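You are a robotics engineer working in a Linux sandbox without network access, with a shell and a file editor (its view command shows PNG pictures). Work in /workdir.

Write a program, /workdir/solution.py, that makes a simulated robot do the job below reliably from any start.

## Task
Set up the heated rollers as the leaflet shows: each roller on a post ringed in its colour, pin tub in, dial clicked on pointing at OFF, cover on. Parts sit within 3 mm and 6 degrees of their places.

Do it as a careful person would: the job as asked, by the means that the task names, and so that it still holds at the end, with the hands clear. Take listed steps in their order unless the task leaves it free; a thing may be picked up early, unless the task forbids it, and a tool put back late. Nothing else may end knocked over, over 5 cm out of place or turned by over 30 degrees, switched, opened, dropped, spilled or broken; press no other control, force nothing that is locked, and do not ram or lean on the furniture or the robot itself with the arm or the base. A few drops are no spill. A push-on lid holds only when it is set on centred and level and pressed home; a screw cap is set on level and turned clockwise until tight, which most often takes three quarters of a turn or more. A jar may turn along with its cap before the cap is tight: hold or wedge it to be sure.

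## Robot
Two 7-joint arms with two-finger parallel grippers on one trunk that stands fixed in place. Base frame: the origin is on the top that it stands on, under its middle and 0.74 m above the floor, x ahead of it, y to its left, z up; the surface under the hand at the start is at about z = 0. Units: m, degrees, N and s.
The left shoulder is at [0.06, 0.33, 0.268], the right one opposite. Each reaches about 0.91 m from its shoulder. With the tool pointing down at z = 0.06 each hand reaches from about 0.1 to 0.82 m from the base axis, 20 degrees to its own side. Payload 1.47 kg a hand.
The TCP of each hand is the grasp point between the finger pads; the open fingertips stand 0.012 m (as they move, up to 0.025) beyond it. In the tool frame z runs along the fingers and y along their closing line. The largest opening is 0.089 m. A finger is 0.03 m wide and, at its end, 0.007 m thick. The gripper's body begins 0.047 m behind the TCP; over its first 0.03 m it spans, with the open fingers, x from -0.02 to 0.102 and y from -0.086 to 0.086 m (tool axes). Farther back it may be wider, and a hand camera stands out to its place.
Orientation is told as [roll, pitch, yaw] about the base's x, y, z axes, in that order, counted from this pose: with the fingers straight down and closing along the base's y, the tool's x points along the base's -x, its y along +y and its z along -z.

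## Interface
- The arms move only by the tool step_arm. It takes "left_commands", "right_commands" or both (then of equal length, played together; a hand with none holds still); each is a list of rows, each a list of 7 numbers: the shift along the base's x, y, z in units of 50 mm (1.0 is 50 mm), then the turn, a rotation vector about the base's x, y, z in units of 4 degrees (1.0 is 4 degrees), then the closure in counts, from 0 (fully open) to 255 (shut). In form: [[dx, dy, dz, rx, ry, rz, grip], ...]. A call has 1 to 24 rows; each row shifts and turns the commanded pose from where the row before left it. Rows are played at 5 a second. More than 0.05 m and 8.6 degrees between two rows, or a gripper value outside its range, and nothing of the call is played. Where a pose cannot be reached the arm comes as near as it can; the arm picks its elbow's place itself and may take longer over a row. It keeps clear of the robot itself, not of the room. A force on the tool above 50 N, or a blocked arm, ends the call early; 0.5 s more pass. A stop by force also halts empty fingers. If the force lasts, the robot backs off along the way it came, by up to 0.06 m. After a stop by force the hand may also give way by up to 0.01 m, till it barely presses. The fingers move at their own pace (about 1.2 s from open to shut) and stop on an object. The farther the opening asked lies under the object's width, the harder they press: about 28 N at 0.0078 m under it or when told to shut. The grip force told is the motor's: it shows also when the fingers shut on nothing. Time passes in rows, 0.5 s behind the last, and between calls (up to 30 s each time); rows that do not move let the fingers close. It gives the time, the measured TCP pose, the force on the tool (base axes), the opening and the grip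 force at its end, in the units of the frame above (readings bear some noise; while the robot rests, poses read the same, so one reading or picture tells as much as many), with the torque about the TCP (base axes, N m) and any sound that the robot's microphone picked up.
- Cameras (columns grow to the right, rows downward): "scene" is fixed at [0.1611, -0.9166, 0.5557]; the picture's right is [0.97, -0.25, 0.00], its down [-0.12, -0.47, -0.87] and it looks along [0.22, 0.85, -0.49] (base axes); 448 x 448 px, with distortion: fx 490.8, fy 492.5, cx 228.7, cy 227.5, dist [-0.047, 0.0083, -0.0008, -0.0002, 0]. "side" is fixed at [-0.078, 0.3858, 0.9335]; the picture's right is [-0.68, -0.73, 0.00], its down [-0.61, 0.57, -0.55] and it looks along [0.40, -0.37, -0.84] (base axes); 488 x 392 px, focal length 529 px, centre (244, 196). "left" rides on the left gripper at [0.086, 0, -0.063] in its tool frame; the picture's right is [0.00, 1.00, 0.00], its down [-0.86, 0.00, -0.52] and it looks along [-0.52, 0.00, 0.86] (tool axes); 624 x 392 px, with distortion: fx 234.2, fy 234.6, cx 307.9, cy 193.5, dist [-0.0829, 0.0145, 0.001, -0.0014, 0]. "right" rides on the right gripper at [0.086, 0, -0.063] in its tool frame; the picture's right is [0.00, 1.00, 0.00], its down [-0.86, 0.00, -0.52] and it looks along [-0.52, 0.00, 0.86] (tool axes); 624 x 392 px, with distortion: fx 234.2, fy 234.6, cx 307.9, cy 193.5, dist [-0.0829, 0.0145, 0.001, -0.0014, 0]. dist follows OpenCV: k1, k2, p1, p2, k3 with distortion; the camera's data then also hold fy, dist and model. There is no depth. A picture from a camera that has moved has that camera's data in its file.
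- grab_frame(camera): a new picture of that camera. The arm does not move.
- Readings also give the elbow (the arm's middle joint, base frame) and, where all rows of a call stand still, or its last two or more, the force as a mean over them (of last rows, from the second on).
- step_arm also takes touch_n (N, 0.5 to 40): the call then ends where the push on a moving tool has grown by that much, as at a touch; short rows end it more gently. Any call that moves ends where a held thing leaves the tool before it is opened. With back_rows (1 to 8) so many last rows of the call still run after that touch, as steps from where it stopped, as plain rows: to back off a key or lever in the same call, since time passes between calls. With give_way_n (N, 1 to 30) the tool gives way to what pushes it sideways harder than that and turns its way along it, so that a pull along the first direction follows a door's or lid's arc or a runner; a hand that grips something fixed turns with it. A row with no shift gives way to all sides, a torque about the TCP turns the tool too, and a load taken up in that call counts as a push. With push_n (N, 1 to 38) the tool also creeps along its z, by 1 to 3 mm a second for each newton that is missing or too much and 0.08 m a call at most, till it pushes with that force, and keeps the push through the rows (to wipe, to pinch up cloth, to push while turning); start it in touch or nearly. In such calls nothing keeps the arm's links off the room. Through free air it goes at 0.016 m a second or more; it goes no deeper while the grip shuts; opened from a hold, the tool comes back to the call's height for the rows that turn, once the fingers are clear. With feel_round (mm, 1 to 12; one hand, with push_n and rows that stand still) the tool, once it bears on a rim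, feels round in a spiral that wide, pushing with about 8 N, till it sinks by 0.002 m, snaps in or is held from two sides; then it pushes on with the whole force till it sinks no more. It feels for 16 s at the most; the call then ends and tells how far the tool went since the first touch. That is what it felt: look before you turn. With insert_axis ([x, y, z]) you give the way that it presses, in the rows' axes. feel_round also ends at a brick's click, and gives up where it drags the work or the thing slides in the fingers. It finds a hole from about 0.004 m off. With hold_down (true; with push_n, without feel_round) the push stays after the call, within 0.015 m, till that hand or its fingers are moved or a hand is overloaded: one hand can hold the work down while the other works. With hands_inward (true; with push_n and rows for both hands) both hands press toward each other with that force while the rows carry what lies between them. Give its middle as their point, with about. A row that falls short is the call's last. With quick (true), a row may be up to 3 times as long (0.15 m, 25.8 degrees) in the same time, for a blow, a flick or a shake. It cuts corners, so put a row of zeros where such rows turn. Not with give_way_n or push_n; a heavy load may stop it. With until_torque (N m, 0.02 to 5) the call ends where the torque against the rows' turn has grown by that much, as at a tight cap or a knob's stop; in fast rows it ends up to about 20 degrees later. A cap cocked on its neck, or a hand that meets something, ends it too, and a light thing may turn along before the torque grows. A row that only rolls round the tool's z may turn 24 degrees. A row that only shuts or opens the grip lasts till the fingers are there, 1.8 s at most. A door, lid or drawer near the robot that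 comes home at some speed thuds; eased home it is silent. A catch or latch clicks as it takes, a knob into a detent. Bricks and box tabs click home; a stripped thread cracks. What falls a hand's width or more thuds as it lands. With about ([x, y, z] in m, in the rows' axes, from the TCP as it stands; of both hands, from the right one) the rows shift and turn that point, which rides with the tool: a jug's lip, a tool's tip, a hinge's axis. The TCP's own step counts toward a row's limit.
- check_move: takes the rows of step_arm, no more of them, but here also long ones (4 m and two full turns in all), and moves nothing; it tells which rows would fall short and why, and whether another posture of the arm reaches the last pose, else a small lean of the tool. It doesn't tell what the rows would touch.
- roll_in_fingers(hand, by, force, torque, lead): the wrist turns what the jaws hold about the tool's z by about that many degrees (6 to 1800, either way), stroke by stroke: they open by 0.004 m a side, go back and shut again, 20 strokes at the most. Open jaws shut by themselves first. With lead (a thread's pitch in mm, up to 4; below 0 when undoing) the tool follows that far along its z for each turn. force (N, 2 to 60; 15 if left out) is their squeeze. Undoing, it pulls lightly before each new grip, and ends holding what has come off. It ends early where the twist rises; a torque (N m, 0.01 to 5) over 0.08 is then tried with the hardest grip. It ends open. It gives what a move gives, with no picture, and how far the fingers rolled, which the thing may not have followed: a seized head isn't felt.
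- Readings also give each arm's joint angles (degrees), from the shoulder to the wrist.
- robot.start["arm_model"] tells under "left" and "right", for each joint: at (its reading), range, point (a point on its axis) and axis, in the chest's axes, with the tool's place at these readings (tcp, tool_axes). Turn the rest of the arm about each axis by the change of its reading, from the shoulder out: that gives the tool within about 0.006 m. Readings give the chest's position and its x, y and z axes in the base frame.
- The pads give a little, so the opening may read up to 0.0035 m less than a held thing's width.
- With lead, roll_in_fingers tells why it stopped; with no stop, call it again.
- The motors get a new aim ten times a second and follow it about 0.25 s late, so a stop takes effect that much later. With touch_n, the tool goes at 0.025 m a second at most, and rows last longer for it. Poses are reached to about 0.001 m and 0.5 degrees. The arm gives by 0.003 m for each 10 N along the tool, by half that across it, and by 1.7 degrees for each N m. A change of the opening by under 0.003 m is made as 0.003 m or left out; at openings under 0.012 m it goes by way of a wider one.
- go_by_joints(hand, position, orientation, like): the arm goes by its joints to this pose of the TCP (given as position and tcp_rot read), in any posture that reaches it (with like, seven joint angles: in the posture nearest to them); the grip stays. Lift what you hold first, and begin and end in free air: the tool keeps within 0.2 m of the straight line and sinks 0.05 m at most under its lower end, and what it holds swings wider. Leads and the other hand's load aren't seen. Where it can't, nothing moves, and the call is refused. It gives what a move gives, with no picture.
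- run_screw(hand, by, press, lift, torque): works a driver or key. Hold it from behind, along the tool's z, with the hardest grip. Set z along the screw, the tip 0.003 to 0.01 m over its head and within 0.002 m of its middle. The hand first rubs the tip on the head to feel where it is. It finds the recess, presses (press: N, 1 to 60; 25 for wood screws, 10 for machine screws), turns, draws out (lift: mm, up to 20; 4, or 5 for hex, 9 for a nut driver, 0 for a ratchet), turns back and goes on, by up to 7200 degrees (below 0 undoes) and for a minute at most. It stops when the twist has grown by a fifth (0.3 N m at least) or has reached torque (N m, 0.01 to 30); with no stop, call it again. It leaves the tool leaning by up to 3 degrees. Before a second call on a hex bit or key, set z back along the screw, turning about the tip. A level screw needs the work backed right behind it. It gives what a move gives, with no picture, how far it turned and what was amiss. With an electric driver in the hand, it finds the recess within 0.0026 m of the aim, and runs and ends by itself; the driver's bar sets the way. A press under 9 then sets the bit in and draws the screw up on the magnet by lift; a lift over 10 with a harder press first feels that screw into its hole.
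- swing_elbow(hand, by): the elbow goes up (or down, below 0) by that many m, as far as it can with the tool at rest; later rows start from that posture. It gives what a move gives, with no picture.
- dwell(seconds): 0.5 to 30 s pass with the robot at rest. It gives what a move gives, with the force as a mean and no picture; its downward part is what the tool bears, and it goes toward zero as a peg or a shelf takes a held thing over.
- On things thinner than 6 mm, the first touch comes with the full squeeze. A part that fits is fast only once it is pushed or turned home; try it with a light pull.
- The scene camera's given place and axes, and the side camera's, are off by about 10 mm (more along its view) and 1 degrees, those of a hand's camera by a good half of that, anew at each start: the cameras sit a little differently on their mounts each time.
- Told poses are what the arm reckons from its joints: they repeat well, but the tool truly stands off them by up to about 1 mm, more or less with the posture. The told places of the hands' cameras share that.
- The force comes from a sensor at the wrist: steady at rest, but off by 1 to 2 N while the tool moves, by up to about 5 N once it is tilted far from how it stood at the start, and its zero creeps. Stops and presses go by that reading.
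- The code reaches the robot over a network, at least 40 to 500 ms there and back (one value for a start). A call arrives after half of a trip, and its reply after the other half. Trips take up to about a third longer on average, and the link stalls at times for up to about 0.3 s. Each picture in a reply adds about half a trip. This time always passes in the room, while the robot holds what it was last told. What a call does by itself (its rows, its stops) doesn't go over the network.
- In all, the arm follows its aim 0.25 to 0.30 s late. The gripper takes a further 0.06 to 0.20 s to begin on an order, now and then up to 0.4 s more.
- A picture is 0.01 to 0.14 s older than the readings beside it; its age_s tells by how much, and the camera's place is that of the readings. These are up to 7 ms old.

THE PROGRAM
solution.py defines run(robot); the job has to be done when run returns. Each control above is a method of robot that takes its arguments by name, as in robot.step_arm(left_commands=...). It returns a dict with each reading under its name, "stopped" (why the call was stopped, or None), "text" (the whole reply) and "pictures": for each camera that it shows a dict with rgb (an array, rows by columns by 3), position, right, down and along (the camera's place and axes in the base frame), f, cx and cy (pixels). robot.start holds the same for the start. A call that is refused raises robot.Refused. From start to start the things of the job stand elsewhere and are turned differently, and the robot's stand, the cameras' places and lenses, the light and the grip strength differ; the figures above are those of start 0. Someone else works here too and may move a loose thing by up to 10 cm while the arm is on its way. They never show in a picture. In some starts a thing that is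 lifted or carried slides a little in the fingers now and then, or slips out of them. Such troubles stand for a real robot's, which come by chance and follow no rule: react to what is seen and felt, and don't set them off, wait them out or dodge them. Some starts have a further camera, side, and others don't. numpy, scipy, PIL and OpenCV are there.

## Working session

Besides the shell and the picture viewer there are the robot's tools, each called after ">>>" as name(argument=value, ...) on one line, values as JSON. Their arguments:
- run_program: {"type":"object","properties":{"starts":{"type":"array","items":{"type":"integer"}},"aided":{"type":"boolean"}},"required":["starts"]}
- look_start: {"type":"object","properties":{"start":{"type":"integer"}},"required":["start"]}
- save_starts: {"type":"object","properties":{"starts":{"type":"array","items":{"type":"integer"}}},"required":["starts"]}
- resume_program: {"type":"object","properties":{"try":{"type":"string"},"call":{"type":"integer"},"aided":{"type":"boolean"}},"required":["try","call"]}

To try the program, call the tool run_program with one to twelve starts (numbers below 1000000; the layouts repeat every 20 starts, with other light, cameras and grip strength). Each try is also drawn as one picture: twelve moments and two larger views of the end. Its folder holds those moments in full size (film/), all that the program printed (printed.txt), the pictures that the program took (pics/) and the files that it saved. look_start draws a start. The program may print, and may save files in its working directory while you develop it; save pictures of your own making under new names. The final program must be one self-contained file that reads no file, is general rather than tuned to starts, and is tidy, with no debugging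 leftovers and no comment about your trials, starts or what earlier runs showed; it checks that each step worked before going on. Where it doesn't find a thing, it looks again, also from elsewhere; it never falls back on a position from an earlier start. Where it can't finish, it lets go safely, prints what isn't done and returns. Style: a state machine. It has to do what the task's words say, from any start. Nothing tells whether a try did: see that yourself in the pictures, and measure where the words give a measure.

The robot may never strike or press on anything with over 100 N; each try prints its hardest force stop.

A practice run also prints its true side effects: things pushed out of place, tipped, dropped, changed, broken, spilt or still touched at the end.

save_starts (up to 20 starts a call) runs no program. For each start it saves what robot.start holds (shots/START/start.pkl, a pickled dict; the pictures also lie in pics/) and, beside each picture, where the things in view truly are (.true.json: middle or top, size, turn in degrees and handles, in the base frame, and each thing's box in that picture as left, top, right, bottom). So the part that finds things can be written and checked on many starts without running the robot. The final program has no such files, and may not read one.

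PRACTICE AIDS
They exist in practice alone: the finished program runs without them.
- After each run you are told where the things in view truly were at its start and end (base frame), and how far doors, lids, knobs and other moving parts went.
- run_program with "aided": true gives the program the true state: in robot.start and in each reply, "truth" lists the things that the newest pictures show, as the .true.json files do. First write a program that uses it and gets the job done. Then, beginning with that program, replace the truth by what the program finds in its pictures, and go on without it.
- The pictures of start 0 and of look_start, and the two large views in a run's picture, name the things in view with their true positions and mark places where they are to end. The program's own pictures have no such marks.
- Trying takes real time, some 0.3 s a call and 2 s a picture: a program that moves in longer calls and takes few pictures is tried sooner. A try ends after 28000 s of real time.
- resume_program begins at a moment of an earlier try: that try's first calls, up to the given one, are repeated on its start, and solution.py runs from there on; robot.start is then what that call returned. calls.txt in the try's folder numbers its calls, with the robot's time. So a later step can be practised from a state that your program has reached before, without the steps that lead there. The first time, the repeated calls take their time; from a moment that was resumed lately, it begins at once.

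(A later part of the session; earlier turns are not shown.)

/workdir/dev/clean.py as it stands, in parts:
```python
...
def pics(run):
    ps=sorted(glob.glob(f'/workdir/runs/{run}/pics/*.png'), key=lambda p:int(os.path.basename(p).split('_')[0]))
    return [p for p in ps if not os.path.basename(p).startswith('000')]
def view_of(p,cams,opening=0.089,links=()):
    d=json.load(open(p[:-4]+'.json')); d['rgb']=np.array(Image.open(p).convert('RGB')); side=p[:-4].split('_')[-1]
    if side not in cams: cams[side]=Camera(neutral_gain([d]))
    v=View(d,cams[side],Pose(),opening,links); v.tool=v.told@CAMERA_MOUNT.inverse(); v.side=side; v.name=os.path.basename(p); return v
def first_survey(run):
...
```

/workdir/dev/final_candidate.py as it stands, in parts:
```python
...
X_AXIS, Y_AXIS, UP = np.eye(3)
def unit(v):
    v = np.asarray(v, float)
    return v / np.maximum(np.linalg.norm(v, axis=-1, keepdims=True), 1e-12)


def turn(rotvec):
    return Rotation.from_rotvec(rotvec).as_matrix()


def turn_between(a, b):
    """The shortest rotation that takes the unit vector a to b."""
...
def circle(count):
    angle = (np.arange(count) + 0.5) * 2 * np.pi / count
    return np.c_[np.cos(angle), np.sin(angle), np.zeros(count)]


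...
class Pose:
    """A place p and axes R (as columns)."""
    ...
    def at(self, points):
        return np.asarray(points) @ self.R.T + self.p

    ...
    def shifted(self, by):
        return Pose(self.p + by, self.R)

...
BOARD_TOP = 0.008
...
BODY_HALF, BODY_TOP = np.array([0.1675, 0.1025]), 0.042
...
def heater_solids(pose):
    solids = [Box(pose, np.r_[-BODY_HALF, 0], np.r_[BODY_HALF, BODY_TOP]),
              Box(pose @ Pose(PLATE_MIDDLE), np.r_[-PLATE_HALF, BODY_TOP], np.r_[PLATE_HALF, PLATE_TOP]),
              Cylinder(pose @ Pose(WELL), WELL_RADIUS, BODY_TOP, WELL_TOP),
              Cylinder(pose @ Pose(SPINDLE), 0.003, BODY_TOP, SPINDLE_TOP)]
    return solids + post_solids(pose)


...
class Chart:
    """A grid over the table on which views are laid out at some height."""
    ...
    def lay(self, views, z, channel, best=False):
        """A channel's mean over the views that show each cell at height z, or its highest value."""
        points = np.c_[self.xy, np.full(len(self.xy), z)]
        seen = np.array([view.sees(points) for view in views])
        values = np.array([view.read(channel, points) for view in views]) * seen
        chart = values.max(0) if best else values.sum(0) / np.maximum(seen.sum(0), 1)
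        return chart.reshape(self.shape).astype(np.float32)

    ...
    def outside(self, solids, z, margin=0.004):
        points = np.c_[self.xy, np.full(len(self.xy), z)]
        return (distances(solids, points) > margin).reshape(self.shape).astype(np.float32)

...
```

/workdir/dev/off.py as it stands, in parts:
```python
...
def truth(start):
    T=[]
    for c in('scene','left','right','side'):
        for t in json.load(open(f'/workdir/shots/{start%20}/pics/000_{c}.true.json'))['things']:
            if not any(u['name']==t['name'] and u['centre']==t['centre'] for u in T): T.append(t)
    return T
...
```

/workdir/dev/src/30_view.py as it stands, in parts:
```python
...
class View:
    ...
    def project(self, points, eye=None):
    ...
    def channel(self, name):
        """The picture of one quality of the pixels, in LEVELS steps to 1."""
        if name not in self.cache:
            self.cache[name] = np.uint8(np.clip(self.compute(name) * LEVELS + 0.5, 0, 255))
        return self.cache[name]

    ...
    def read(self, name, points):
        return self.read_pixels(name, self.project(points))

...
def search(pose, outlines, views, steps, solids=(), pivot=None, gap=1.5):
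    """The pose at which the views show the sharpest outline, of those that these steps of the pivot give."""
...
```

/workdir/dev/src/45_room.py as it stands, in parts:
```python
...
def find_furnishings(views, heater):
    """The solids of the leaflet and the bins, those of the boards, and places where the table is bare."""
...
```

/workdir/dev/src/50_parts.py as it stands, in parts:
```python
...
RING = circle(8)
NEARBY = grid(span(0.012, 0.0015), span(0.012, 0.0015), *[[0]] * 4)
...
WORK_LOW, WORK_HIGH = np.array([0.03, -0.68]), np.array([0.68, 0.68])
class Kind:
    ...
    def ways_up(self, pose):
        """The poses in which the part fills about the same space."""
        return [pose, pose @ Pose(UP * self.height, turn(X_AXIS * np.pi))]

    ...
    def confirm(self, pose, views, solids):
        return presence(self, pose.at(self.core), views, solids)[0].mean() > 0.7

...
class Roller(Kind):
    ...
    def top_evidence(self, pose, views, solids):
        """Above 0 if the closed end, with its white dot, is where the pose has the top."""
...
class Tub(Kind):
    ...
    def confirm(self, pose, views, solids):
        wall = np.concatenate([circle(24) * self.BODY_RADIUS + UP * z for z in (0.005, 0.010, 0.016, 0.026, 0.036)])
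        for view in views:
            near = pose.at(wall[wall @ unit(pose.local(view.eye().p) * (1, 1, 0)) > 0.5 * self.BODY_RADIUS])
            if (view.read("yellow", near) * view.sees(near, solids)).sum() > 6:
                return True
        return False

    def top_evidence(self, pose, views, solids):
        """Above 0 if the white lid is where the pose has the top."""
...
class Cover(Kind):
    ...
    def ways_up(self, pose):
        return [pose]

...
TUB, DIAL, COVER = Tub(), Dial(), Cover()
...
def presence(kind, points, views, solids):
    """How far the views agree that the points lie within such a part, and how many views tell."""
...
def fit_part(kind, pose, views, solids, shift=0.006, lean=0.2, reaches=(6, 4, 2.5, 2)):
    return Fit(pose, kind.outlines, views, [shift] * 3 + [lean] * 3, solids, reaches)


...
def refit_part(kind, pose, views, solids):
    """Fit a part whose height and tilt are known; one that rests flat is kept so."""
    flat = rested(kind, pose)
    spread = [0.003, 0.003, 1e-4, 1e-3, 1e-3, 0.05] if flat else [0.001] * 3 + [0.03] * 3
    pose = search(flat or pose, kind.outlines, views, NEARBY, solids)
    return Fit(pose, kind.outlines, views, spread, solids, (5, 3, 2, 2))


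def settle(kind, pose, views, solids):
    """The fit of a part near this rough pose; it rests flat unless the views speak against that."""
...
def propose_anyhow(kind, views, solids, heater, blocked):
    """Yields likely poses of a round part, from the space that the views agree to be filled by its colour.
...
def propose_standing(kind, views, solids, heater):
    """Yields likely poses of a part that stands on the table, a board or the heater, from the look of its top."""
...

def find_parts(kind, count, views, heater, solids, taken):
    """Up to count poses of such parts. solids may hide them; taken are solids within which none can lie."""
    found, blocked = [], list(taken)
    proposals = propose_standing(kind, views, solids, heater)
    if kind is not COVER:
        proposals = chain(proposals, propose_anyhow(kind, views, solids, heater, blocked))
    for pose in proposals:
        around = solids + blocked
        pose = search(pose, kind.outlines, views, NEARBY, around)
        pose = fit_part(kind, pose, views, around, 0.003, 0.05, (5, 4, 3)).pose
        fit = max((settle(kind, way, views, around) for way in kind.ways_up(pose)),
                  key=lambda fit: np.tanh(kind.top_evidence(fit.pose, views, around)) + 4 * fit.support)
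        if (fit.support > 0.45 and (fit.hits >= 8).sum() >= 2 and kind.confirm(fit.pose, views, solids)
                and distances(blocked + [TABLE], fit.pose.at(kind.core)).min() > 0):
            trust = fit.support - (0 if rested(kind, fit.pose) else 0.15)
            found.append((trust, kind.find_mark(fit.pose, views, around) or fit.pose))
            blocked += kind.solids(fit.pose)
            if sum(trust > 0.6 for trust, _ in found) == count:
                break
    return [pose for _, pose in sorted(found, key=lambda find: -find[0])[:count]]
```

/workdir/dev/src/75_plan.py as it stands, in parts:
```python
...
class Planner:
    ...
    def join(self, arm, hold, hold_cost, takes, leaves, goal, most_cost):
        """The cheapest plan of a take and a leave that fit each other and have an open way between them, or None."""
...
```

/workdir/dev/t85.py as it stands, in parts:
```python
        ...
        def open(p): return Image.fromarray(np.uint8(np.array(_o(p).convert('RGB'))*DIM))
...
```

View /workdir/view/tub4199.png

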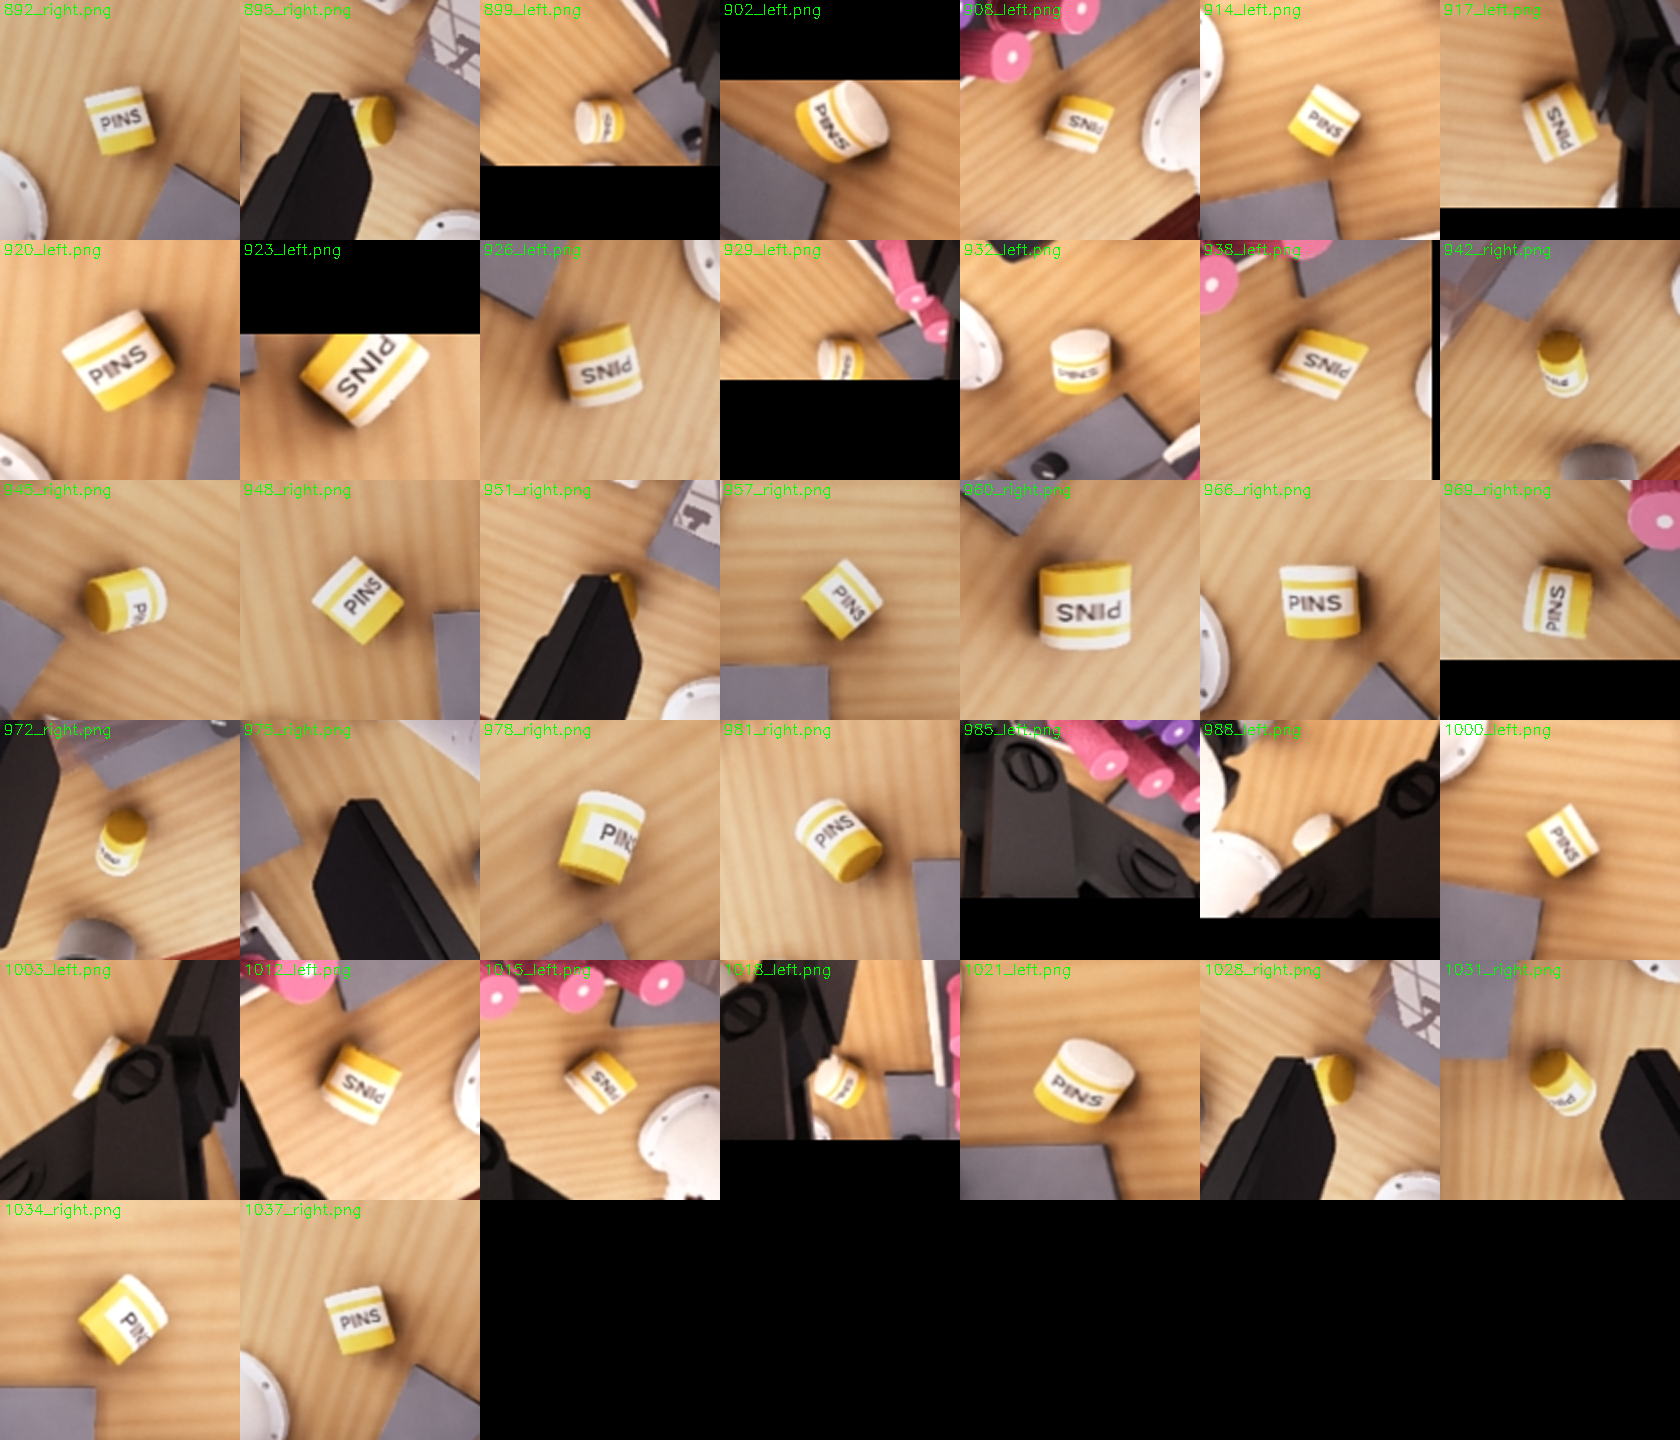

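View /workdir/runs/036_start4199/film.png

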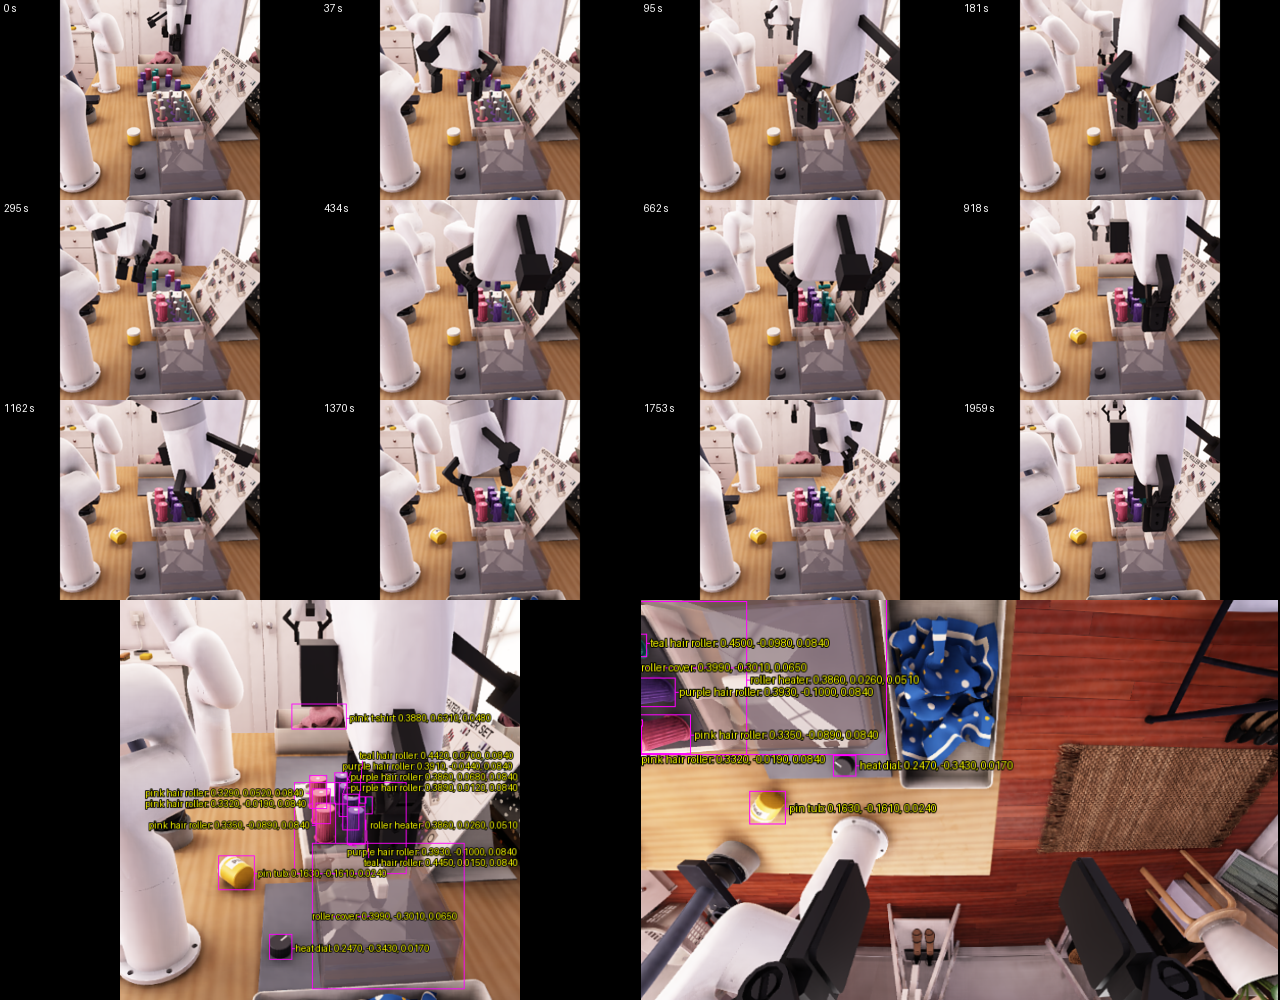

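```bash
cd /workdir/dev; cat > t87.py <<'E'
from clean import *
run='036_start4199'
V,w,cams=first_survey(run); w.furnishings=find_furnishings(V,w.heater)[0]
fixed=w.furnishings+heater_solids(w.heater)
P=pics(run); c=np.array([0.163,-0.161,0.024])
print({k:c_.gain for k,c_ in cams.items()})
for a in (-13,-26):
    W=[view_of(p,cams,0.058,V[0].links) for p in P[a:][:13]]; print([v.name for v in W])
    for name,props in(('stand',propose_standing(TUB,W,fixed,w.heater)),('any',propose_anyhow(TUB,W,fixed,w.heater,list(w.furnishings)))):
      for pose in props:
        m=pose.at(UP*0.025)
        if np.linalg.norm(m-c)>0.05: print(name,'far',m); continue
        p=search(pose,TUB.outlines,W,NEARBY,fixed); p=fit_part(TUB,p,W,fixed,0.003,0.05,(5,4,3)).pose
        for way in TUB.ways_up(p):
            f=settle(TUB,way,W,fixed)
            print(name,m,pose.axis,'->',f.pose.at(UP*.025),f.pose.axis,'sup %.2f'%f.support,'ev %.1f'%TUB.top_evidence(f.pose,W,fixed),TUB.confirm(f.pose,W,fixed))
    for yaw in range(0,360,30):
        pose=Pose(c,turn(UP*np.radians(yaw))@turn(Y_AXIS*np.pi/2))@Pose(-UP*0.025)
        f=settle(TUB,pose,W,fixed); s,vo=presence(TUB,pose.at(TUB.core),W,fixed)
        print(yaw,f.pose.at(UP*.025),f.pose.axis,'sup %.2f'%f.support,'share %.2f voices %.1f'%(s.mean(),vo.mean()))
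    ims=[]
    for v in W:
        u=v.project(c[None])[0]
        if 30<u[0]<594 and 30<u[1]<362:
            sl=np.s_[int(u[1])-30:int(u[1])+30,int(u[0])-30:int(u[0])+30]
            ims.append(np.vstack([cv2.resize(x,(180,180),interpolation=cv2.INTER_NEAREST) for x in (v.rgb[...,::-1][sl],np.dstack([v.channel('pale'),v.channel('yellow'),v.channel('wood')])[sl])]))
    cv2.imwrite(f'/workdir/view/tubch{-a}.png',np.hstack(ims))
E
python t87.py
```

```text
{'right': array([0.9608, 1.0237, 1.018 ]), 'left': array([0.9257, 1.045 , 1.0282])}
['1000_left.png', '1003_left.png', '1006_left.png', '1009_left.png', '1012_left.png', '1015_left.png', '1018_left.png', '1021_left.png', '1024_left.png', '1028_right.png', '1031_right.png', '1034_right.png', '1037_right.png']
stand [ 0.169  -0.151   0.0306] [0. 0. 1.] -> [ 0.1612 -0.1418  0.025 ] [-0. -0.  1.] sup 0.16 ev 2.5 True
stand [ 0.169  -0.151   0.0306] [0. 0. 1.] -> [ 0.1701 -0.1543  0.0171] [-0.1274 -0.023  -0.9916] sup 0.21 ev -2.1 True
stand far [ 0.553  -0.163   0.0306]
stand far [ 0.517  -0.142   0.0306]
stand [ 0.178  -0.175   0.0306] [0. 0. 1.] -> [ 0.174  -0.1508  0.033 ] [-0.      0.0001  1.    ] sup 0.21 ev 2.5 True
stand [ 0.178  -0.175   0.0306] [0. 0. 1.] -> [ 0.1639 -0.1602  0.0418] [ 0.0091 -0.1012 -0.9948] sup 0.21 ev -2.4 True
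stand far [0.568  0.11   0.0306]
stand far [0.568  0.182  0.0306]
stand far [0.436 0.122 0.069]
stand far [0.445 0.146 0.069]
0 [ 0.1417 -0.1469  0.032 ] [ 0.9959 -0.0905 -0.0001] sup 0.20 share 0.16 voices 2.9
30 [ 0.1478 -0.1541  0.032 ] [ 0.9522  0.3056 -0.    ] sup 0.21 share 0.11 voices 3.6
60 [ 0.1574 -0.1645  0.032 ] [0.2674 0.9636 0.0001] sup 0.26 share 0.09 voices 3.4
90 [ 0.1612 -0.1677  0.032 ] [0.0688 0.9976 0.0001] sup 0.30 share 0.11 voices 3.1
120 [ 0.1627 -0.1588  0.024 ] [-0.6766  0.7363  0.0002] sup 0.60 share 0.17 voices 3.6
150 [ 0.1627 -0.1587  0.024 ] [-0.6763  0.7366  0.0002] sup 0.60 share 0.15 voices 3.6
180 [ 0.1639 -0.1544  0.0257] [-0.8897 -0.1806 -0.4192] sup 0.27 share 0.11 voices 3.6
210 [ 0.1628 -0.1584  0.0252] [-0.7983 -0.4297 -0.4219] sup 0.28 share 0.15 voices 3.3
240 [ 0.1652 -0.1641  0.0224] [-0.5212 -0.7104 -0.4729] sup 0.24 share 0.11 voices 3.6
270 [ 0.1664 -0.1649  0.0206] [-0.4452 -0.757  -0.4783] sup 0.22 share 0.10 voices 3.4
300 [ 0.1529 -0.1471  0.024 ] [ 0.6487 -0.761  -0.    ] sup 0.27 share 0.13 voices 3.6
330 [ 0.1525 -0.1483  0.024 ] [ 0.6959 -0.7181 -0.    ] sup 0.27 share 0.15 voices 3.3
['957_right.png', '960_right.png', '963_right.png', '966_right.png', '969_right.png', '972_right.png', '975_right.png', '978_right.png', '981_right.png', '985_left.png', '988_left.png', '991_left.png', '994_left.png']
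stand [ 0.169  -0.157   0.0306] [0. 0. 1.] -> [ 0.1695 -0.157   0.033 ] [-0.0001  0.0001  1.    ] sup 0.27 ev 3.4 True
stand [ 0.169  -0.157   0.0306] [0. 0. 1.] -> [ 0.1541 -0.158   0.025 ] [-0.  0. -1.] sup 0.10 ev -3.7 True
stand [ 0.16   -0.181   0.0306] [0. 0. 1.] -> [ 0.1683 -0.1563  0.025 ] [-0.      0.0001  1.    ] sup 0.23 ev 3.0 True
stand [ 0.16   -0.181   0.0306] [0. 0. 1.] -> [ 0.167  -0.1635  0.042 ] [-0.0858  0.0297 -0.9959] sup 0.18 ev -3.6 True
stand far [0.553  0.203  0.0306]
stand [ 0.187  -0.139   0.0306] [0. 0. 1.] -> [ 0.1681 -0.1566  0.025 ] [-0.0001  0.      1.    ] sup 0.23 ev 3.0 True
stand [ 0.187  -0.139   0.0306] [0. 0. 1.] -> [ 0.1654 -0.1599  0.0138] [ 0.0776  0.2057 -0.9755] sup 0.17 ev -1.9 True
stand far [0.568  0.107  0.0306]
stand far [0.517  0.194  0.0306]
0 [ 0.1425 -0.1501  0.024 ] [ 0.8879 -0.4601  0.0002] sup 0.23 share 0.18 voices 4.3
30 [ 0.146  -0.1602  0.024 ] [0.8939 0.4482 0.0001] sup 0.14 share 0.16 voices 4.9
60 [ 0.1559 -0.1642  0.024 ] [0.609  0.7931 0.    ] sup 0.16 share 0.16 voices 5.0
90 [ 0.1542 -0.1702  0.024 ] [0.1555 0.9878 0.0001] sup 0.18 share 0.16 voices 4.7
120 [ 0.1619 -0.1604  0.024 ] [-0.6807  0.7325  0.0001] sup 0.59 share 0.22 voices 5.0
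150 [ 0.1619 -0.1603  0.024 ] [-0.6818  0.7315  0.0001] sup 0.59 share 0.21 voices 4.9
180 [ 0.1716 -0.1537  0.024 ] [-0.999  -0.0438  0.    ] sup 0.20 share 0.20 voices 5.2
210 [ 0.1696 -0.1506  0.024 ] [-0.9046 -0.4262  0.    ] sup 0.19 share 0.17 voices 4.9
240 [ 0.163  -0.1456  0.024 ] [-0.6735 -0.7392  0.    ] sup 0.17 share 0.16 voices 4.7
270 [ 0.161  -0.1419  0.024 ] [ 0.0294 -0.9996 -0.0001] sup 0.16 share 0.15 voices 5.0
300 [ 0.1517 -0.1472  0.024 ] [ 0.6238 -0.7816 -0.0002] sup 0.26 share 0.23 voices 4.9
330 [ 0.1425 -0.143   0.024 ] [ 0.7537 -0.6573  0.0003] sup 0.26 share 0.24 voices 4.8
```

View /workdir/view/tubch26.png

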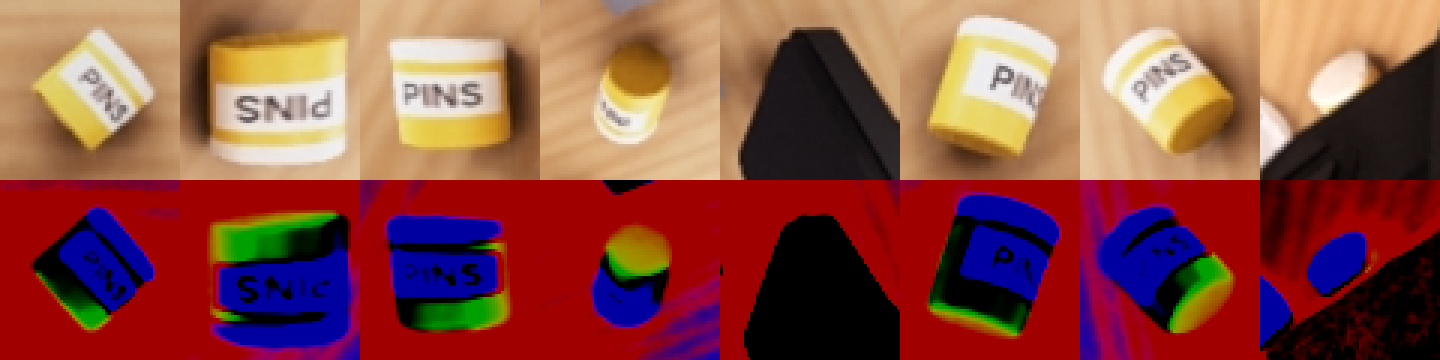

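```bash
cd /workdir/dev; sed -n '/^class Chart/,/^def [a-z]/p' src/*.py | head -90; grep -n "^NEARBY\|^RING\|^BOARD_TOP\|^FAR_SLIDES" src/*.py; cat > t88.py <<'E'
from clean import *
for s in range(20):
    t=[t for t in truth(s) if 'pin tub' in t['name']]
    print(s,[(x['centre'],x['tilt']) for x in t][:1])
runs=sorted(os.path.basename(p) for k in ('028','030','034','036') for p in glob.glob(f'/workdir/runs/{k}_start*'))
for run in runs:
    cams={}; V=[view_of(p,cams) for p in pics(run)[:18]]; out=[]
    for side in cams:
        H=[]
        for v in V:
            if v.side!=side: continue
            c=cv2.GaussianBlur(v.rgb*np.float32(v.camera.gain/255),(0,0),0.7); h,s,val=cv2.split(cv2.cvtColor(c,cv2.COLOR_RGB2HSV))
            m=(h>15)&(h<65)&(s>0.3)&(val>0.6); H.append(np.c_[h[m],s[m],val[m]])
        H=np.concatenate(H); out.append('%s hue %s sat %s'%(side[0],np.percentile(H[:,0],[50,90,98]).round(0),np.percentile(H[:,1],[10,50,95]).round(2)))
    print(run,'  '.join(out))
E
python t88.py
```

```text
class Chart:
    """A grid over the table on which views are laid out at some height."""

    def __init__(self, cell, low=TABLE_LOW, high=TABLE_HIGH):
        self.cell, self.low = cell, np.array(low, float)
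        axes = [np.arange(a, b, cell) for a, b in zip(low, high)]
        self.shape = tuple(len(axis) for axis in axes)
        self.xy = grid(*axes)

    def lay(self, views, z, channel, best=False):
        """A channel's mean over the views that show each cell at height z, or its highest value."""
        points = np.c_[self.xy, np.full(len(self.xy), z)]
        seen = np.array([view.sees(points) for view in views])
        values = np.array([view.read(channel, points) for view in views]) * seen
        chart = values.max(0) if best else values.sum(0) / np.maximum(seen.sum(0), 1)
        return chart.reshape(self.shape).astype(np.float32)

    def well_seen(self, views, z):
        points = np.c_[self.xy, np.full(len(self.xy), z)]
        seen = np.uint8(np.sum([view.sees(points) for view in views], 0) >= 2).reshape(self.shape)
        width = int(0.1 / self.cell)
        return cv2.erode(seen, np.ones((width, width), np.uint8), borderValue=0)

    def outside(self, solids, z, margin=0.004):
        points = np.c_[self.xy, np.full(len(self.xy), z)]
        return (distances(solids, points) > margin).reshape(self.shape).astype(np.float32)

    def read(self, chart, points):
        return sample(chart, ((points[..., :2] - self.low) / self.cell)[..., ::-1])

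    def matches(self, terms, yaws, allowed=1):
        """Yields scores and flat poses for a pattern, the best first.
        terms are (chart, points in the thing's frame, weight)."""
        best, best_yaw = np.full((2, len(self.xy)), -np.inf)
        for yaw in yaws:
            score = np.zeros(len(self.xy))
            for chart, points, weight in terms:
                cells = np.round(points @ turn(UP * yaw).T / self.cell).astype(int)[:, :2]
                half = np.abs(cells).max()
                kernel = np.zeros((2 * half + 1, 2 * half + 1), np.float32)
                np.add.at(kernel, tuple((cells + half).T), weight / len(cells))
                score += cv2.filter2D(chart, -1, kernel, borderType=cv2.BORDER_CONSTANT).ravel()
            best_yaw[score > best] = yaw
            best = np.maximum(best, score)
        best *= np.ravel(allowed)
        while True:
            i = best.argmax()
            yield float(best[i]), Pose.flat(*self.xy[i], best_yaw[i])
            best[np.linalg.norm(self.xy - self.xy[i], axis=1) < 0.025] = 0

    def match(self, terms, yaws):
        return next(self.matches(terms, yaws))


def spot_heater(views):
src/40_heater.py:4:BOARD_TOP = 0.008
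src/40_heater.py:11:RING_RADIUS = {"pink": 0.022, "purple": 0.019, "teal": 0.0155}
src/50_parts.py:4:RING = circle(8)
src/50_parts.py:5:NEARBY = grid(span(0.012, 0.0015), span(0.012, 0.0015), *[[0]] * 4)
0 [([0.245, -0.331, 0.033], 0)]
1 [([0.245, -0.331, 0.033], 0)]
2 [([0.233, -0.279, 0.033], 0)]
3 [([0.243, -0.457, 0.033], 0)]
4 [([0.244, -0.396, 0.033], 0)]
5 [([0.245, -0.381, 0.033], 0)]
6 [([0.245, -0.331, 0.033], 0)]
7 [([0.208, -0.186, 0.031], 21)]
8 [([0.24, -0.476, 0.033], 0)]
9 [([0.245, -0.331, 0.033], 0)]
10 [([0.194, -0.365, 0.033], 0)]
11 [([0.254, -0.286, 0.033], 0)]
12 [([0.245, -0.386, 0.033], 0)]
13 [([0.236, -0.363, 0.033], 0)]
14 [([0.173, -0.383, 0.033], 0)]
15 [([0.223, -0.318, 0.033], 0)]
16 [([0.195, -0.231, 0.033], 0)]
17 [([0.245, -0.231, 0.033], 0)]
18 [([0.26, -0.179, 0.033], 0)]
19 [([0.223, -0.178, 0.033], 0)]
028_start1000 r hue [34. 35. 35.] sat [0.33 0.4  0.46]  l hue [32. 33. 34.] sat [0.34 0.41 0.48]
028_start1021 r hue [35. 37. 39.] sat [0.34 0.41 0.47]  l hue [32. 33. 35.] sat [0.34 0.41 0.48]
028_start1042 r hue [34. 36. 39.] sat [0.36 0.44 0.52]  l hue [34. 38. 46.] sat [0.35 0.45 0.53]
028_start1063 r hue [34. 38. 41.] sat [0.33 0.4  0.47]  l hue [34. 37. 39.] sat [0.34 0.41 0.48]
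028_start1085 r hue [36. 40. 42.] sat [0.35 0.43 0.51]  l hue [36. 40. 42.] sat [0.37 0.45 0.52]
028_start1106 r hue [34. 36. 38.] sat [0.33 0.4  0.48]  l hue [36. 40. 43.] sat [0.34 0.43 0.5 ]
028_start1127 r hue [34. 39. 43.] sat [0.33 0.4  0.47]  l hue [36. 45. 54.] sat [0.34 0.45 0.52]
028_start1149 r hue [35. 41. 44.] sat [0.32 0.4  0.47]  l hue [35. 39. 42.] sat [0.33 0.41 0.48]
028_start1171 r hue [34. 36. 37.] sat [0.37 0.44 0.51]  l hue [34. 37. 39.] sat [0.35 0.43 0.49]
028_start1193 r hue [33. 35. 35.] sat [0.34 0.41 0.48]  l hue [33. 34. 36.] sat [0.34 0.42 0.49]
028_start1216 r hue [34. 35. 35.] sat [0.32 0.36 0.42]  l hue [34. 34. 35.] sat [0.33 0.38 0.44]
028_start1237 r hue [35. 38. 40.] sat [0.35 0.43 0.51]  l hue [33. 36. 37.] sat [0.36 0.45 0.53]
030_start2004 r hue [37. 40. 42.] sat [0.37 0.45 0.51]  l hue [37. 40. 43.] sat [0.37 0.45 0.51]
030_start2028 r hue [38. 43. 46.] sat [0.33 0.41 0.49]  l hue [35. 38. 42.] sat [0.34 0.43 0.49]
030_start2050 r hue [37. 50. 58.] sat [0.35 0.46 0.54]  l hue [33. 35. 39.] sat [0.36 0.45 0.51]
030_start2072 r hue [35. 37. 41.] sat [0.34 0.41 0.48]  l hue [33. 35. 36.] sat [0.36 0.44 0.49]
030_start2094 r hue [32. 33. 34.] sat [0.33 0.38 0.46]  l hue [34. 37. 39.] sat [0.34 0.42 0.48]
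030_start2115 r hue [34. 35. 36.] sat [0.33 0.4  0.47]  l hue [33. 35. 36.] sat [0.34 0.41 0.47]
030_start2138 r hue [34. 36. 38.] sat [0.35 0.41 0.47]  l hue [35. 38. 44.] sat [0.37 0.45 0.51]
030_start2159 r hue [35. 37. 39.] sat [0.32 0.37 0.44]  l hue [30. 31. 32.] sat [0.33 0.39 0.46]
030_start2171 r hue [34. 36. 37.] sat [0.36 0.42 0.48]  l hue [34. 36. 37.] sat [0.36 0.43 0.49]
030_start2183 r hue [38. 43. 47.] sat [0.36 0.44 0.51]  l hue [34. 38. 42.] sat [0.36 0.45 0.52]
030_start2205 r hue [35. 40. 43.] sat [0.33 0.4  0.47]  l hue [36. 42. 44.] sat [0.32 0.4  0.47]
030_start2221 r hue [35. 37. 38.] sat [0.37 0.44 0.51]  l hue [32. 34. 35.] sat [0.37 0.45 0.52]
034_start3000 r hue [33. 35. 36.] sat [0.34 0.4  0.47]  l hue [33. 35. 36.] sat [0.35 0.41 0.47]
034_start3022 r hue [35. 38. 41.] sat [0.35 0.44 0.51]  l hue [36. 47. 56.] sat [0.36 0.46 0.53]
034_start3046 r hue [38. 43. 47.] sat [0.35 0.43 0.51]  l hue [33. 36. 39.] sat [0.35 0.44 0.51]
034_start3067 r hue [34. 39. 43.] sat [0.39 0.46 0.52]  l hue [34. 40. 45.] sat [0.37 0.46 0.53]
034_start3089 r hue [34. 36. 38.] sat [0.35 0.41 0.47]  l hue [34. 36. 38.] sat [0.36 0.42 0.48]
034_start3113 r hue [33. 36. 39.] sat [0.32 0.38 0.45]  l hue [34. 37. 39.] sat [0.33 0.4  0.47]
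034_start3136 r hue [32. 34. 35.] sat [0.37 0.42 0.48]  l hue [33. 36. 37.] sat [0.36 0.42 0.49]
034_start3157 r hue [34. 37. 40.] sat [0.33 0.42 0.5 ]  l hue [33. 36. 38.] sat [0.33 0.41 0.5 ]
034_start3168 r hue [37. 40. 44.] sat [0.37 0.45 0.52]  l hue [37. 40. 44.] sat [0.37 0.45 0.52]
034_start3184 r hue [35. 37. 39.] sat [0.35 0.42 0.47]  l hue [34. 40. 42.] sat [0.33 0.4  0.47]
034_start3210 r hue [39. 45. 47.] sat [0.33 0.41 0.5 ]  l hue [35. 40. 42.] sat [0.34 0.43 0.52]
034_start3225 r hue [33. 36. 39.] sat [0.32 0.38 0.44]  l hue [32. 35. 37.] sat [0.33 0.38 0.45]
036_start4001 r hue [33. 35. 37.] sat [0.37 0.45 0.52]  l hue [34. 37. 40.] sat [0.35 0.42 0.49]
036_start4023 r hue [35. 37. 40.] sat [0.36 0.45 0.51]  l hue [31. 34. 35.] sat [0.39 0.47 0.53]
036_start4044 r hue [34. 39. 42.] sat [0.33 0.4  0.47]  l hue [34. 39. 42.] sat [0.33 0.4  0.47]
036_start4068 r hue [36. 40. 42.] sat [0.33 0.4  0.48]  l hue [35. 39. 41.] sat [0.33 0.41 0.49]
036_start4091 r hue [36. 38. 39.] sat [0.33 0.39 0.45]  l hue [32. 33. 35.] sat [0.34 0.4  0.46]
036_start4112 r hue [36. 37. 40.] sat [0.35 0.42 0.48]  l hue [34. 35. 37.] sat [0.36 0.43 0.48]
036_start4134 r hue [34. 38. 39.] sat [0.34 0.42 0.5 ]  l hue [33. 38. 40.] sat [0.35 0.44 0.51]
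036_start4155 r hue [34. 36. 36.] sat [0.34 0.4  0.47]  l hue [30. 32. 33.] sat [0.35 0.41 0.47]
036_start4178 r hue [36. 39. 41.] sat [0.38 0.44 0.51]  l hue [35. 37. 39.] sat [0.37 0.45 0.52]
036_start4199 r hue [35. 39. 41.] sat [0.34 0.4  0.49]  l hue [39. 44. 47.] sat [0.34 0.42 0.5 ]
036_start4207 r hue [36. 41. 45.] sat [0.33 0.41 0.48]  l hue [35. 39. 47.] sat [0.34 0.43 0.49]
036_start4233 r hue [37. 40. 42.] sat [0.36 0.43 0.5 ]  l hue [33. 37. 40.] sat [0.36 0.43 0.5 ]
```

```bash
cd /workdir/dev; python - <<'E'
def rep(f,a,b):
    s=open(f).read(); assert s.count(a)==1,(f,a,s.count(a)); open(f,'w').write(s.replace(a,b))
rep('src/50_parts.py','''def find_parts(kind,''','''def propose_lying(kind, views, solids):
    """Yields poses of a part on its side, all ways round the likeliest patches of its colour;
    for when a label hides most of that colour."""
    chart, patches = Chart(0.003, WORK_LOW - 0.05, WORK_HIGH + 0.05), []
    for height in kind.radius + np.array([BOARD_TOP / 2, BODY_TOP]):
        colour = chart.lay(views, height, kind.channel) * chart.outside(solids, height)
        matches = chart.matches([(colour, np.r_[RING * 0.006, circle(16) * 0.014], 1)], [0])
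        patches += [(score, pose.shifted(UP * height)) for score, pose in islice(matches, 2) if score > 0.08]
    for (_, patch), heading in product(sorted(patches, key=lambda patch: -patch[0])[:3], circle(12)):
        yield patch @ Pose(R=turn_between(UP, heading)) @ Pose(-UP * kind.height / 3)


def find_parts(kind,''')
rep('src/50_parts.py','''        proposals = chain(proposals, propose_anyhow(kind, views, solids, heater, blocked))
''','''        proposals = chain(proposals, propose_anyhow(kind, views, solids, heater, blocked))
    if kind is TUB:
        proposals = chain(proposals, propose_lying(kind, views, solids))
''')
E
cat > t89.py <<'E'
from clean import *
run='036_start4199'
V,w,cams=first_survey(run); w.furnishings=find_furnishings(V,w.heater)[0]
fixed=w.furnishings+heater_solids(w.heater)
P=pics(run); c=np.array([0.163,-0.161,0.024])
true=Pose((0.1623,-0.1600,0.024),turn_between(UP,unit([-0.68,0.733,0])))@Pose(-UP*0.025)
for k in range(1,14,2):
    W=[view_of(p,cams,0.058,V[0].links) for p in P[-13*k:][:13]]; t=time.time()
    got=find_parts(TUB,1,W,w.heater,fixed,w.furnishings); t=time.time()-t
    print(W[0].name,'%.1fs'%t,[(p.at(UP*0.025),p.axis,'sup %.2f'%settle(TUB,p,W,fixed).support,'ev %.1f'%TUB.top_evidence(p,W,fixed)) for p in got])
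    print('    single',['%.2f'%f.support for v in W for f in [refit_part(TUB,true,[v],fixed)] if f.expected.sum()>35])
E
python t89.py
```

```text
1000_left.png 18.7s [(array([ 0.1627, -0.1587,  0.024 ]), array([-0.6758,  0.7371,  0.0002]), 'sup 0.58', 'ev 1.9')]
    single ['0.72', '0.58', '0.79', '0.51', '0.73', '0.58', '0.73']
914_left.png 22.4s [(array([ 0.1621, -0.1595,  0.0239]), array([-0.6742,  0.7386, -0.0001]), 'sup 0.64', 'ev 2.1')]
    single ['0.73', '0.68', '0.79', '0.66', '0.61', '0.95', '0.73', '0.73', '0.58', '0.68', '0.73', '0.25']
828_left.png 57.3s []
    single ['0.52', '0.72', '0.00', '0.66', '0.45', '0.00']
741_left.png 20.1s [(array([ 0.1624, -0.1595,  0.0239]), array([-0.6878,  0.7259, -0.0001]), 'sup 0.68', 'ev 2.3')]
    single ['0.65', '0.76', '0.78', '0.60', '0.73', '0.78', '0.72', '0.55', '0.89', '0.69', '0.62']
655_left.png 13.4s [(array([ 0.1616, -0.1601,  0.024 ]), array([-0.6741,  0.7386, -0.    ]), 'sup 0.60', 'ev 1.2')]
    single ['0.58', '0.53', '0.70', '0.76', '0.45', '0.66', '0.74']
568_left.png 46.1s [(array([ 0.1621, -0.1596,  0.0239]), array([-0.6788,  0.7343, -0.0002]), 'sup 0.57', 'ev 0.7')]
    single ['0.61', '0.66', '0.79', '0.78', '0.50', '0.00', '0.75', '0.74']
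480_left.png 16.5s [(array([ 0.1623, -0.1599,  0.024 ]), array([-0.6801,  0.7331,  0.0001]), 'sup 0.67', 'ev 2.1')]
    single ['0.73', '0.77', '0.59', '0.79', '0.76', '0.66', '0.63', '0.71', '0.88']
```

```bash
cd /workdir/dev; cat > t90.py <<'E'
from clean import *
run='036_start4199'
V,w,cams=first_survey(run); w.furnishings=find_furnishings(V,w.heater)[0]
fixed=w.furnishings+heater_solids(w.heater)
P=pics(run)
true=Pose((0.1623,-0.1600,0.024),turn_between(UP,unit([-0.68,0.733,0])))@Pose(-UP*0.025)
chart=Chart(0.003, WORK_LOW - 0.05, WORK_HIGH + 0.05); ims=[]
for k in range(1,14):
    W=[view_of(p,cams,0.058,V[0].links) for p in P[-13*k:][:13]]; out=[]
    for height in TUB.radius + np.array([BOARD_TOP / 2, BODY_TOP]):
        colour = chart.lay(W, height, 'yellow') * chart.outside(fixed, height)
        out+=['%.2f %s'%(s,p.p[:2].round(2)) for s,p in islice(chart.matches([(colour, np.r_[RING * 0.006, circle(16) * 0.014], 1)], [0]),3)]
        if height<0.03 and k in(5,11,1): ims.append(np.uint8(colour*255))
    print(W[0].name,'sup %.2f'%settle(TUB,true,W,fixed).support,out)
cv2.imwrite('/workdir/view/ychart.png',np.vstack(ims))
E
python t90.py
```

```text
1000_left.png sup 0.60 ['0.33 [ 0.19 -0.16]', '0.14 [ 0.17 -0.18]', '0.13 [ 0.2  -0.14]', '0.12 [ 0.2  -0.14]', '0.09 [ 0.19 -0.16]', '0.07 [ 0.22 -0.12]']
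957_right.png sup 0.59 ['0.42 [ 0.18 -0.17]', '0.24 [ 0.17 -0.19]', '0.16 [ 0.2  -0.14]', '0.23 [ 0.21 -0.15]', '0.14 [ 0.19 -0.17]', '0.13 [ 0.22 -0.13]']
914_left.png sup 0.64 ['0.38 [ 0.19 -0.17]', '0.22 [ 0.17 -0.19]', '0.16 [ 0.2  -0.14]', '0.15 [ 0.21 -0.14]', '0.11 [ 0.19 -0.2 ]', '0.09 [ 0.19 -0.16]']
871_right.png sup 0.65 ['0.37 [ 0.18 -0.17]', '0.19 [ 0.17 -0.19]', '0.17 [ 0.2  -0.15]', '0.14 [ 0.2  -0.15]', '0.09 [ 0.2  -0.21]', '0.09 [ 0.2  -0.12]']
828_left.png sup 0.41 ['0.30 [ 0.19 -0.17]', '0.16 [ 0.17 -0.19]', '0.16 [ 0.2  -0.14]', '0.11 [ 0.2  -0.17]', '0.09 [ 0.21 -0.13]', '0.07 [ 0.19 -0.19]']
785_right.png sup 0.65 ['0.40 [ 0.18 -0.17]', '0.22 [ 0.17 -0.19]', '0.20 [ 0.2  -0.15]', '0.15 [ 0.21 -0.14]', '0.11 [ 0.19 -0.21]', '0.09 [ 0.22 -0.12]']
741_left.png sup 0.69 ['0.44 [ 0.18 -0.17]', '0.27 [ 0.2  -0.16]', '0.20 [ 0.17 -0.19]', '0.15 [ 0.2  -0.13]', '0.09 [ 0.21 -0.16]', '0.09 [ 0.2  -0.18]']
698_right.png sup 0.57 ['0.40 [ 0.18 -0.17]', '0.19 [ 0.2  -0.15]', '0.18 [ 0.17 -0.19]', '0.16 [ 0.21 -0.15]', '0.12 [ 0.19 -0.22]', '0.10 [ 0.21 -0.12]']
655_left.png sup 0.60 ['0.46 [ 0.18 -0.17]', '0.22 [ 0.17 -0.19]', '0.21 [ 0.2  -0.15]', '0.16 [ 0.21 -0.15]', '0.13 [ 0.2 -0.2]', '0.10 [ 0.2  -0.18]']
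611_right.png sup 0.62 ['0.41 [ 0.18 -0.17]', '0.20 [ 0.17 -0.19]', '0.20 [ 0.2  -0.15]', '0.17 [ 0.21 -0.14]', '0.10 [ 0.18 -0.15]', '0.09 [ 0.2  -0.21]']
568_left.png sup 0.57 ['0.39 [ 0.18 -0.17]', '0.20 [ 0.2  -0.16]', '0.19 [ 0.17 -0.19]', '0.14 [ 0.21 -0.15]', '0.12 [ 0.19 -0.22]', '0.10 [ 0.19 -0.17]']
524_right.png sup 0.64 ['0.39 [ 0.18 -0.17]', '0.22 [ 0.2  -0.15]', '0.17 [ 0.17 -0.19]', '0.15 [ 0.21 -0.15]', '0.12 [ 0.2 -0.2]', '0.09 [ 0.21 -0.12]']
480_left.png sup 0.67 ['0.40 [ 0.18 -0.17]', '0.21 [ 0.17 -0.19]', '0.19 [ 0.2  -0.15]', '0.15 [ 0.2  -0.14]', '0.11 [ 0.22 -0.15]', '0.08 [ 0.2 -0.2]']
```

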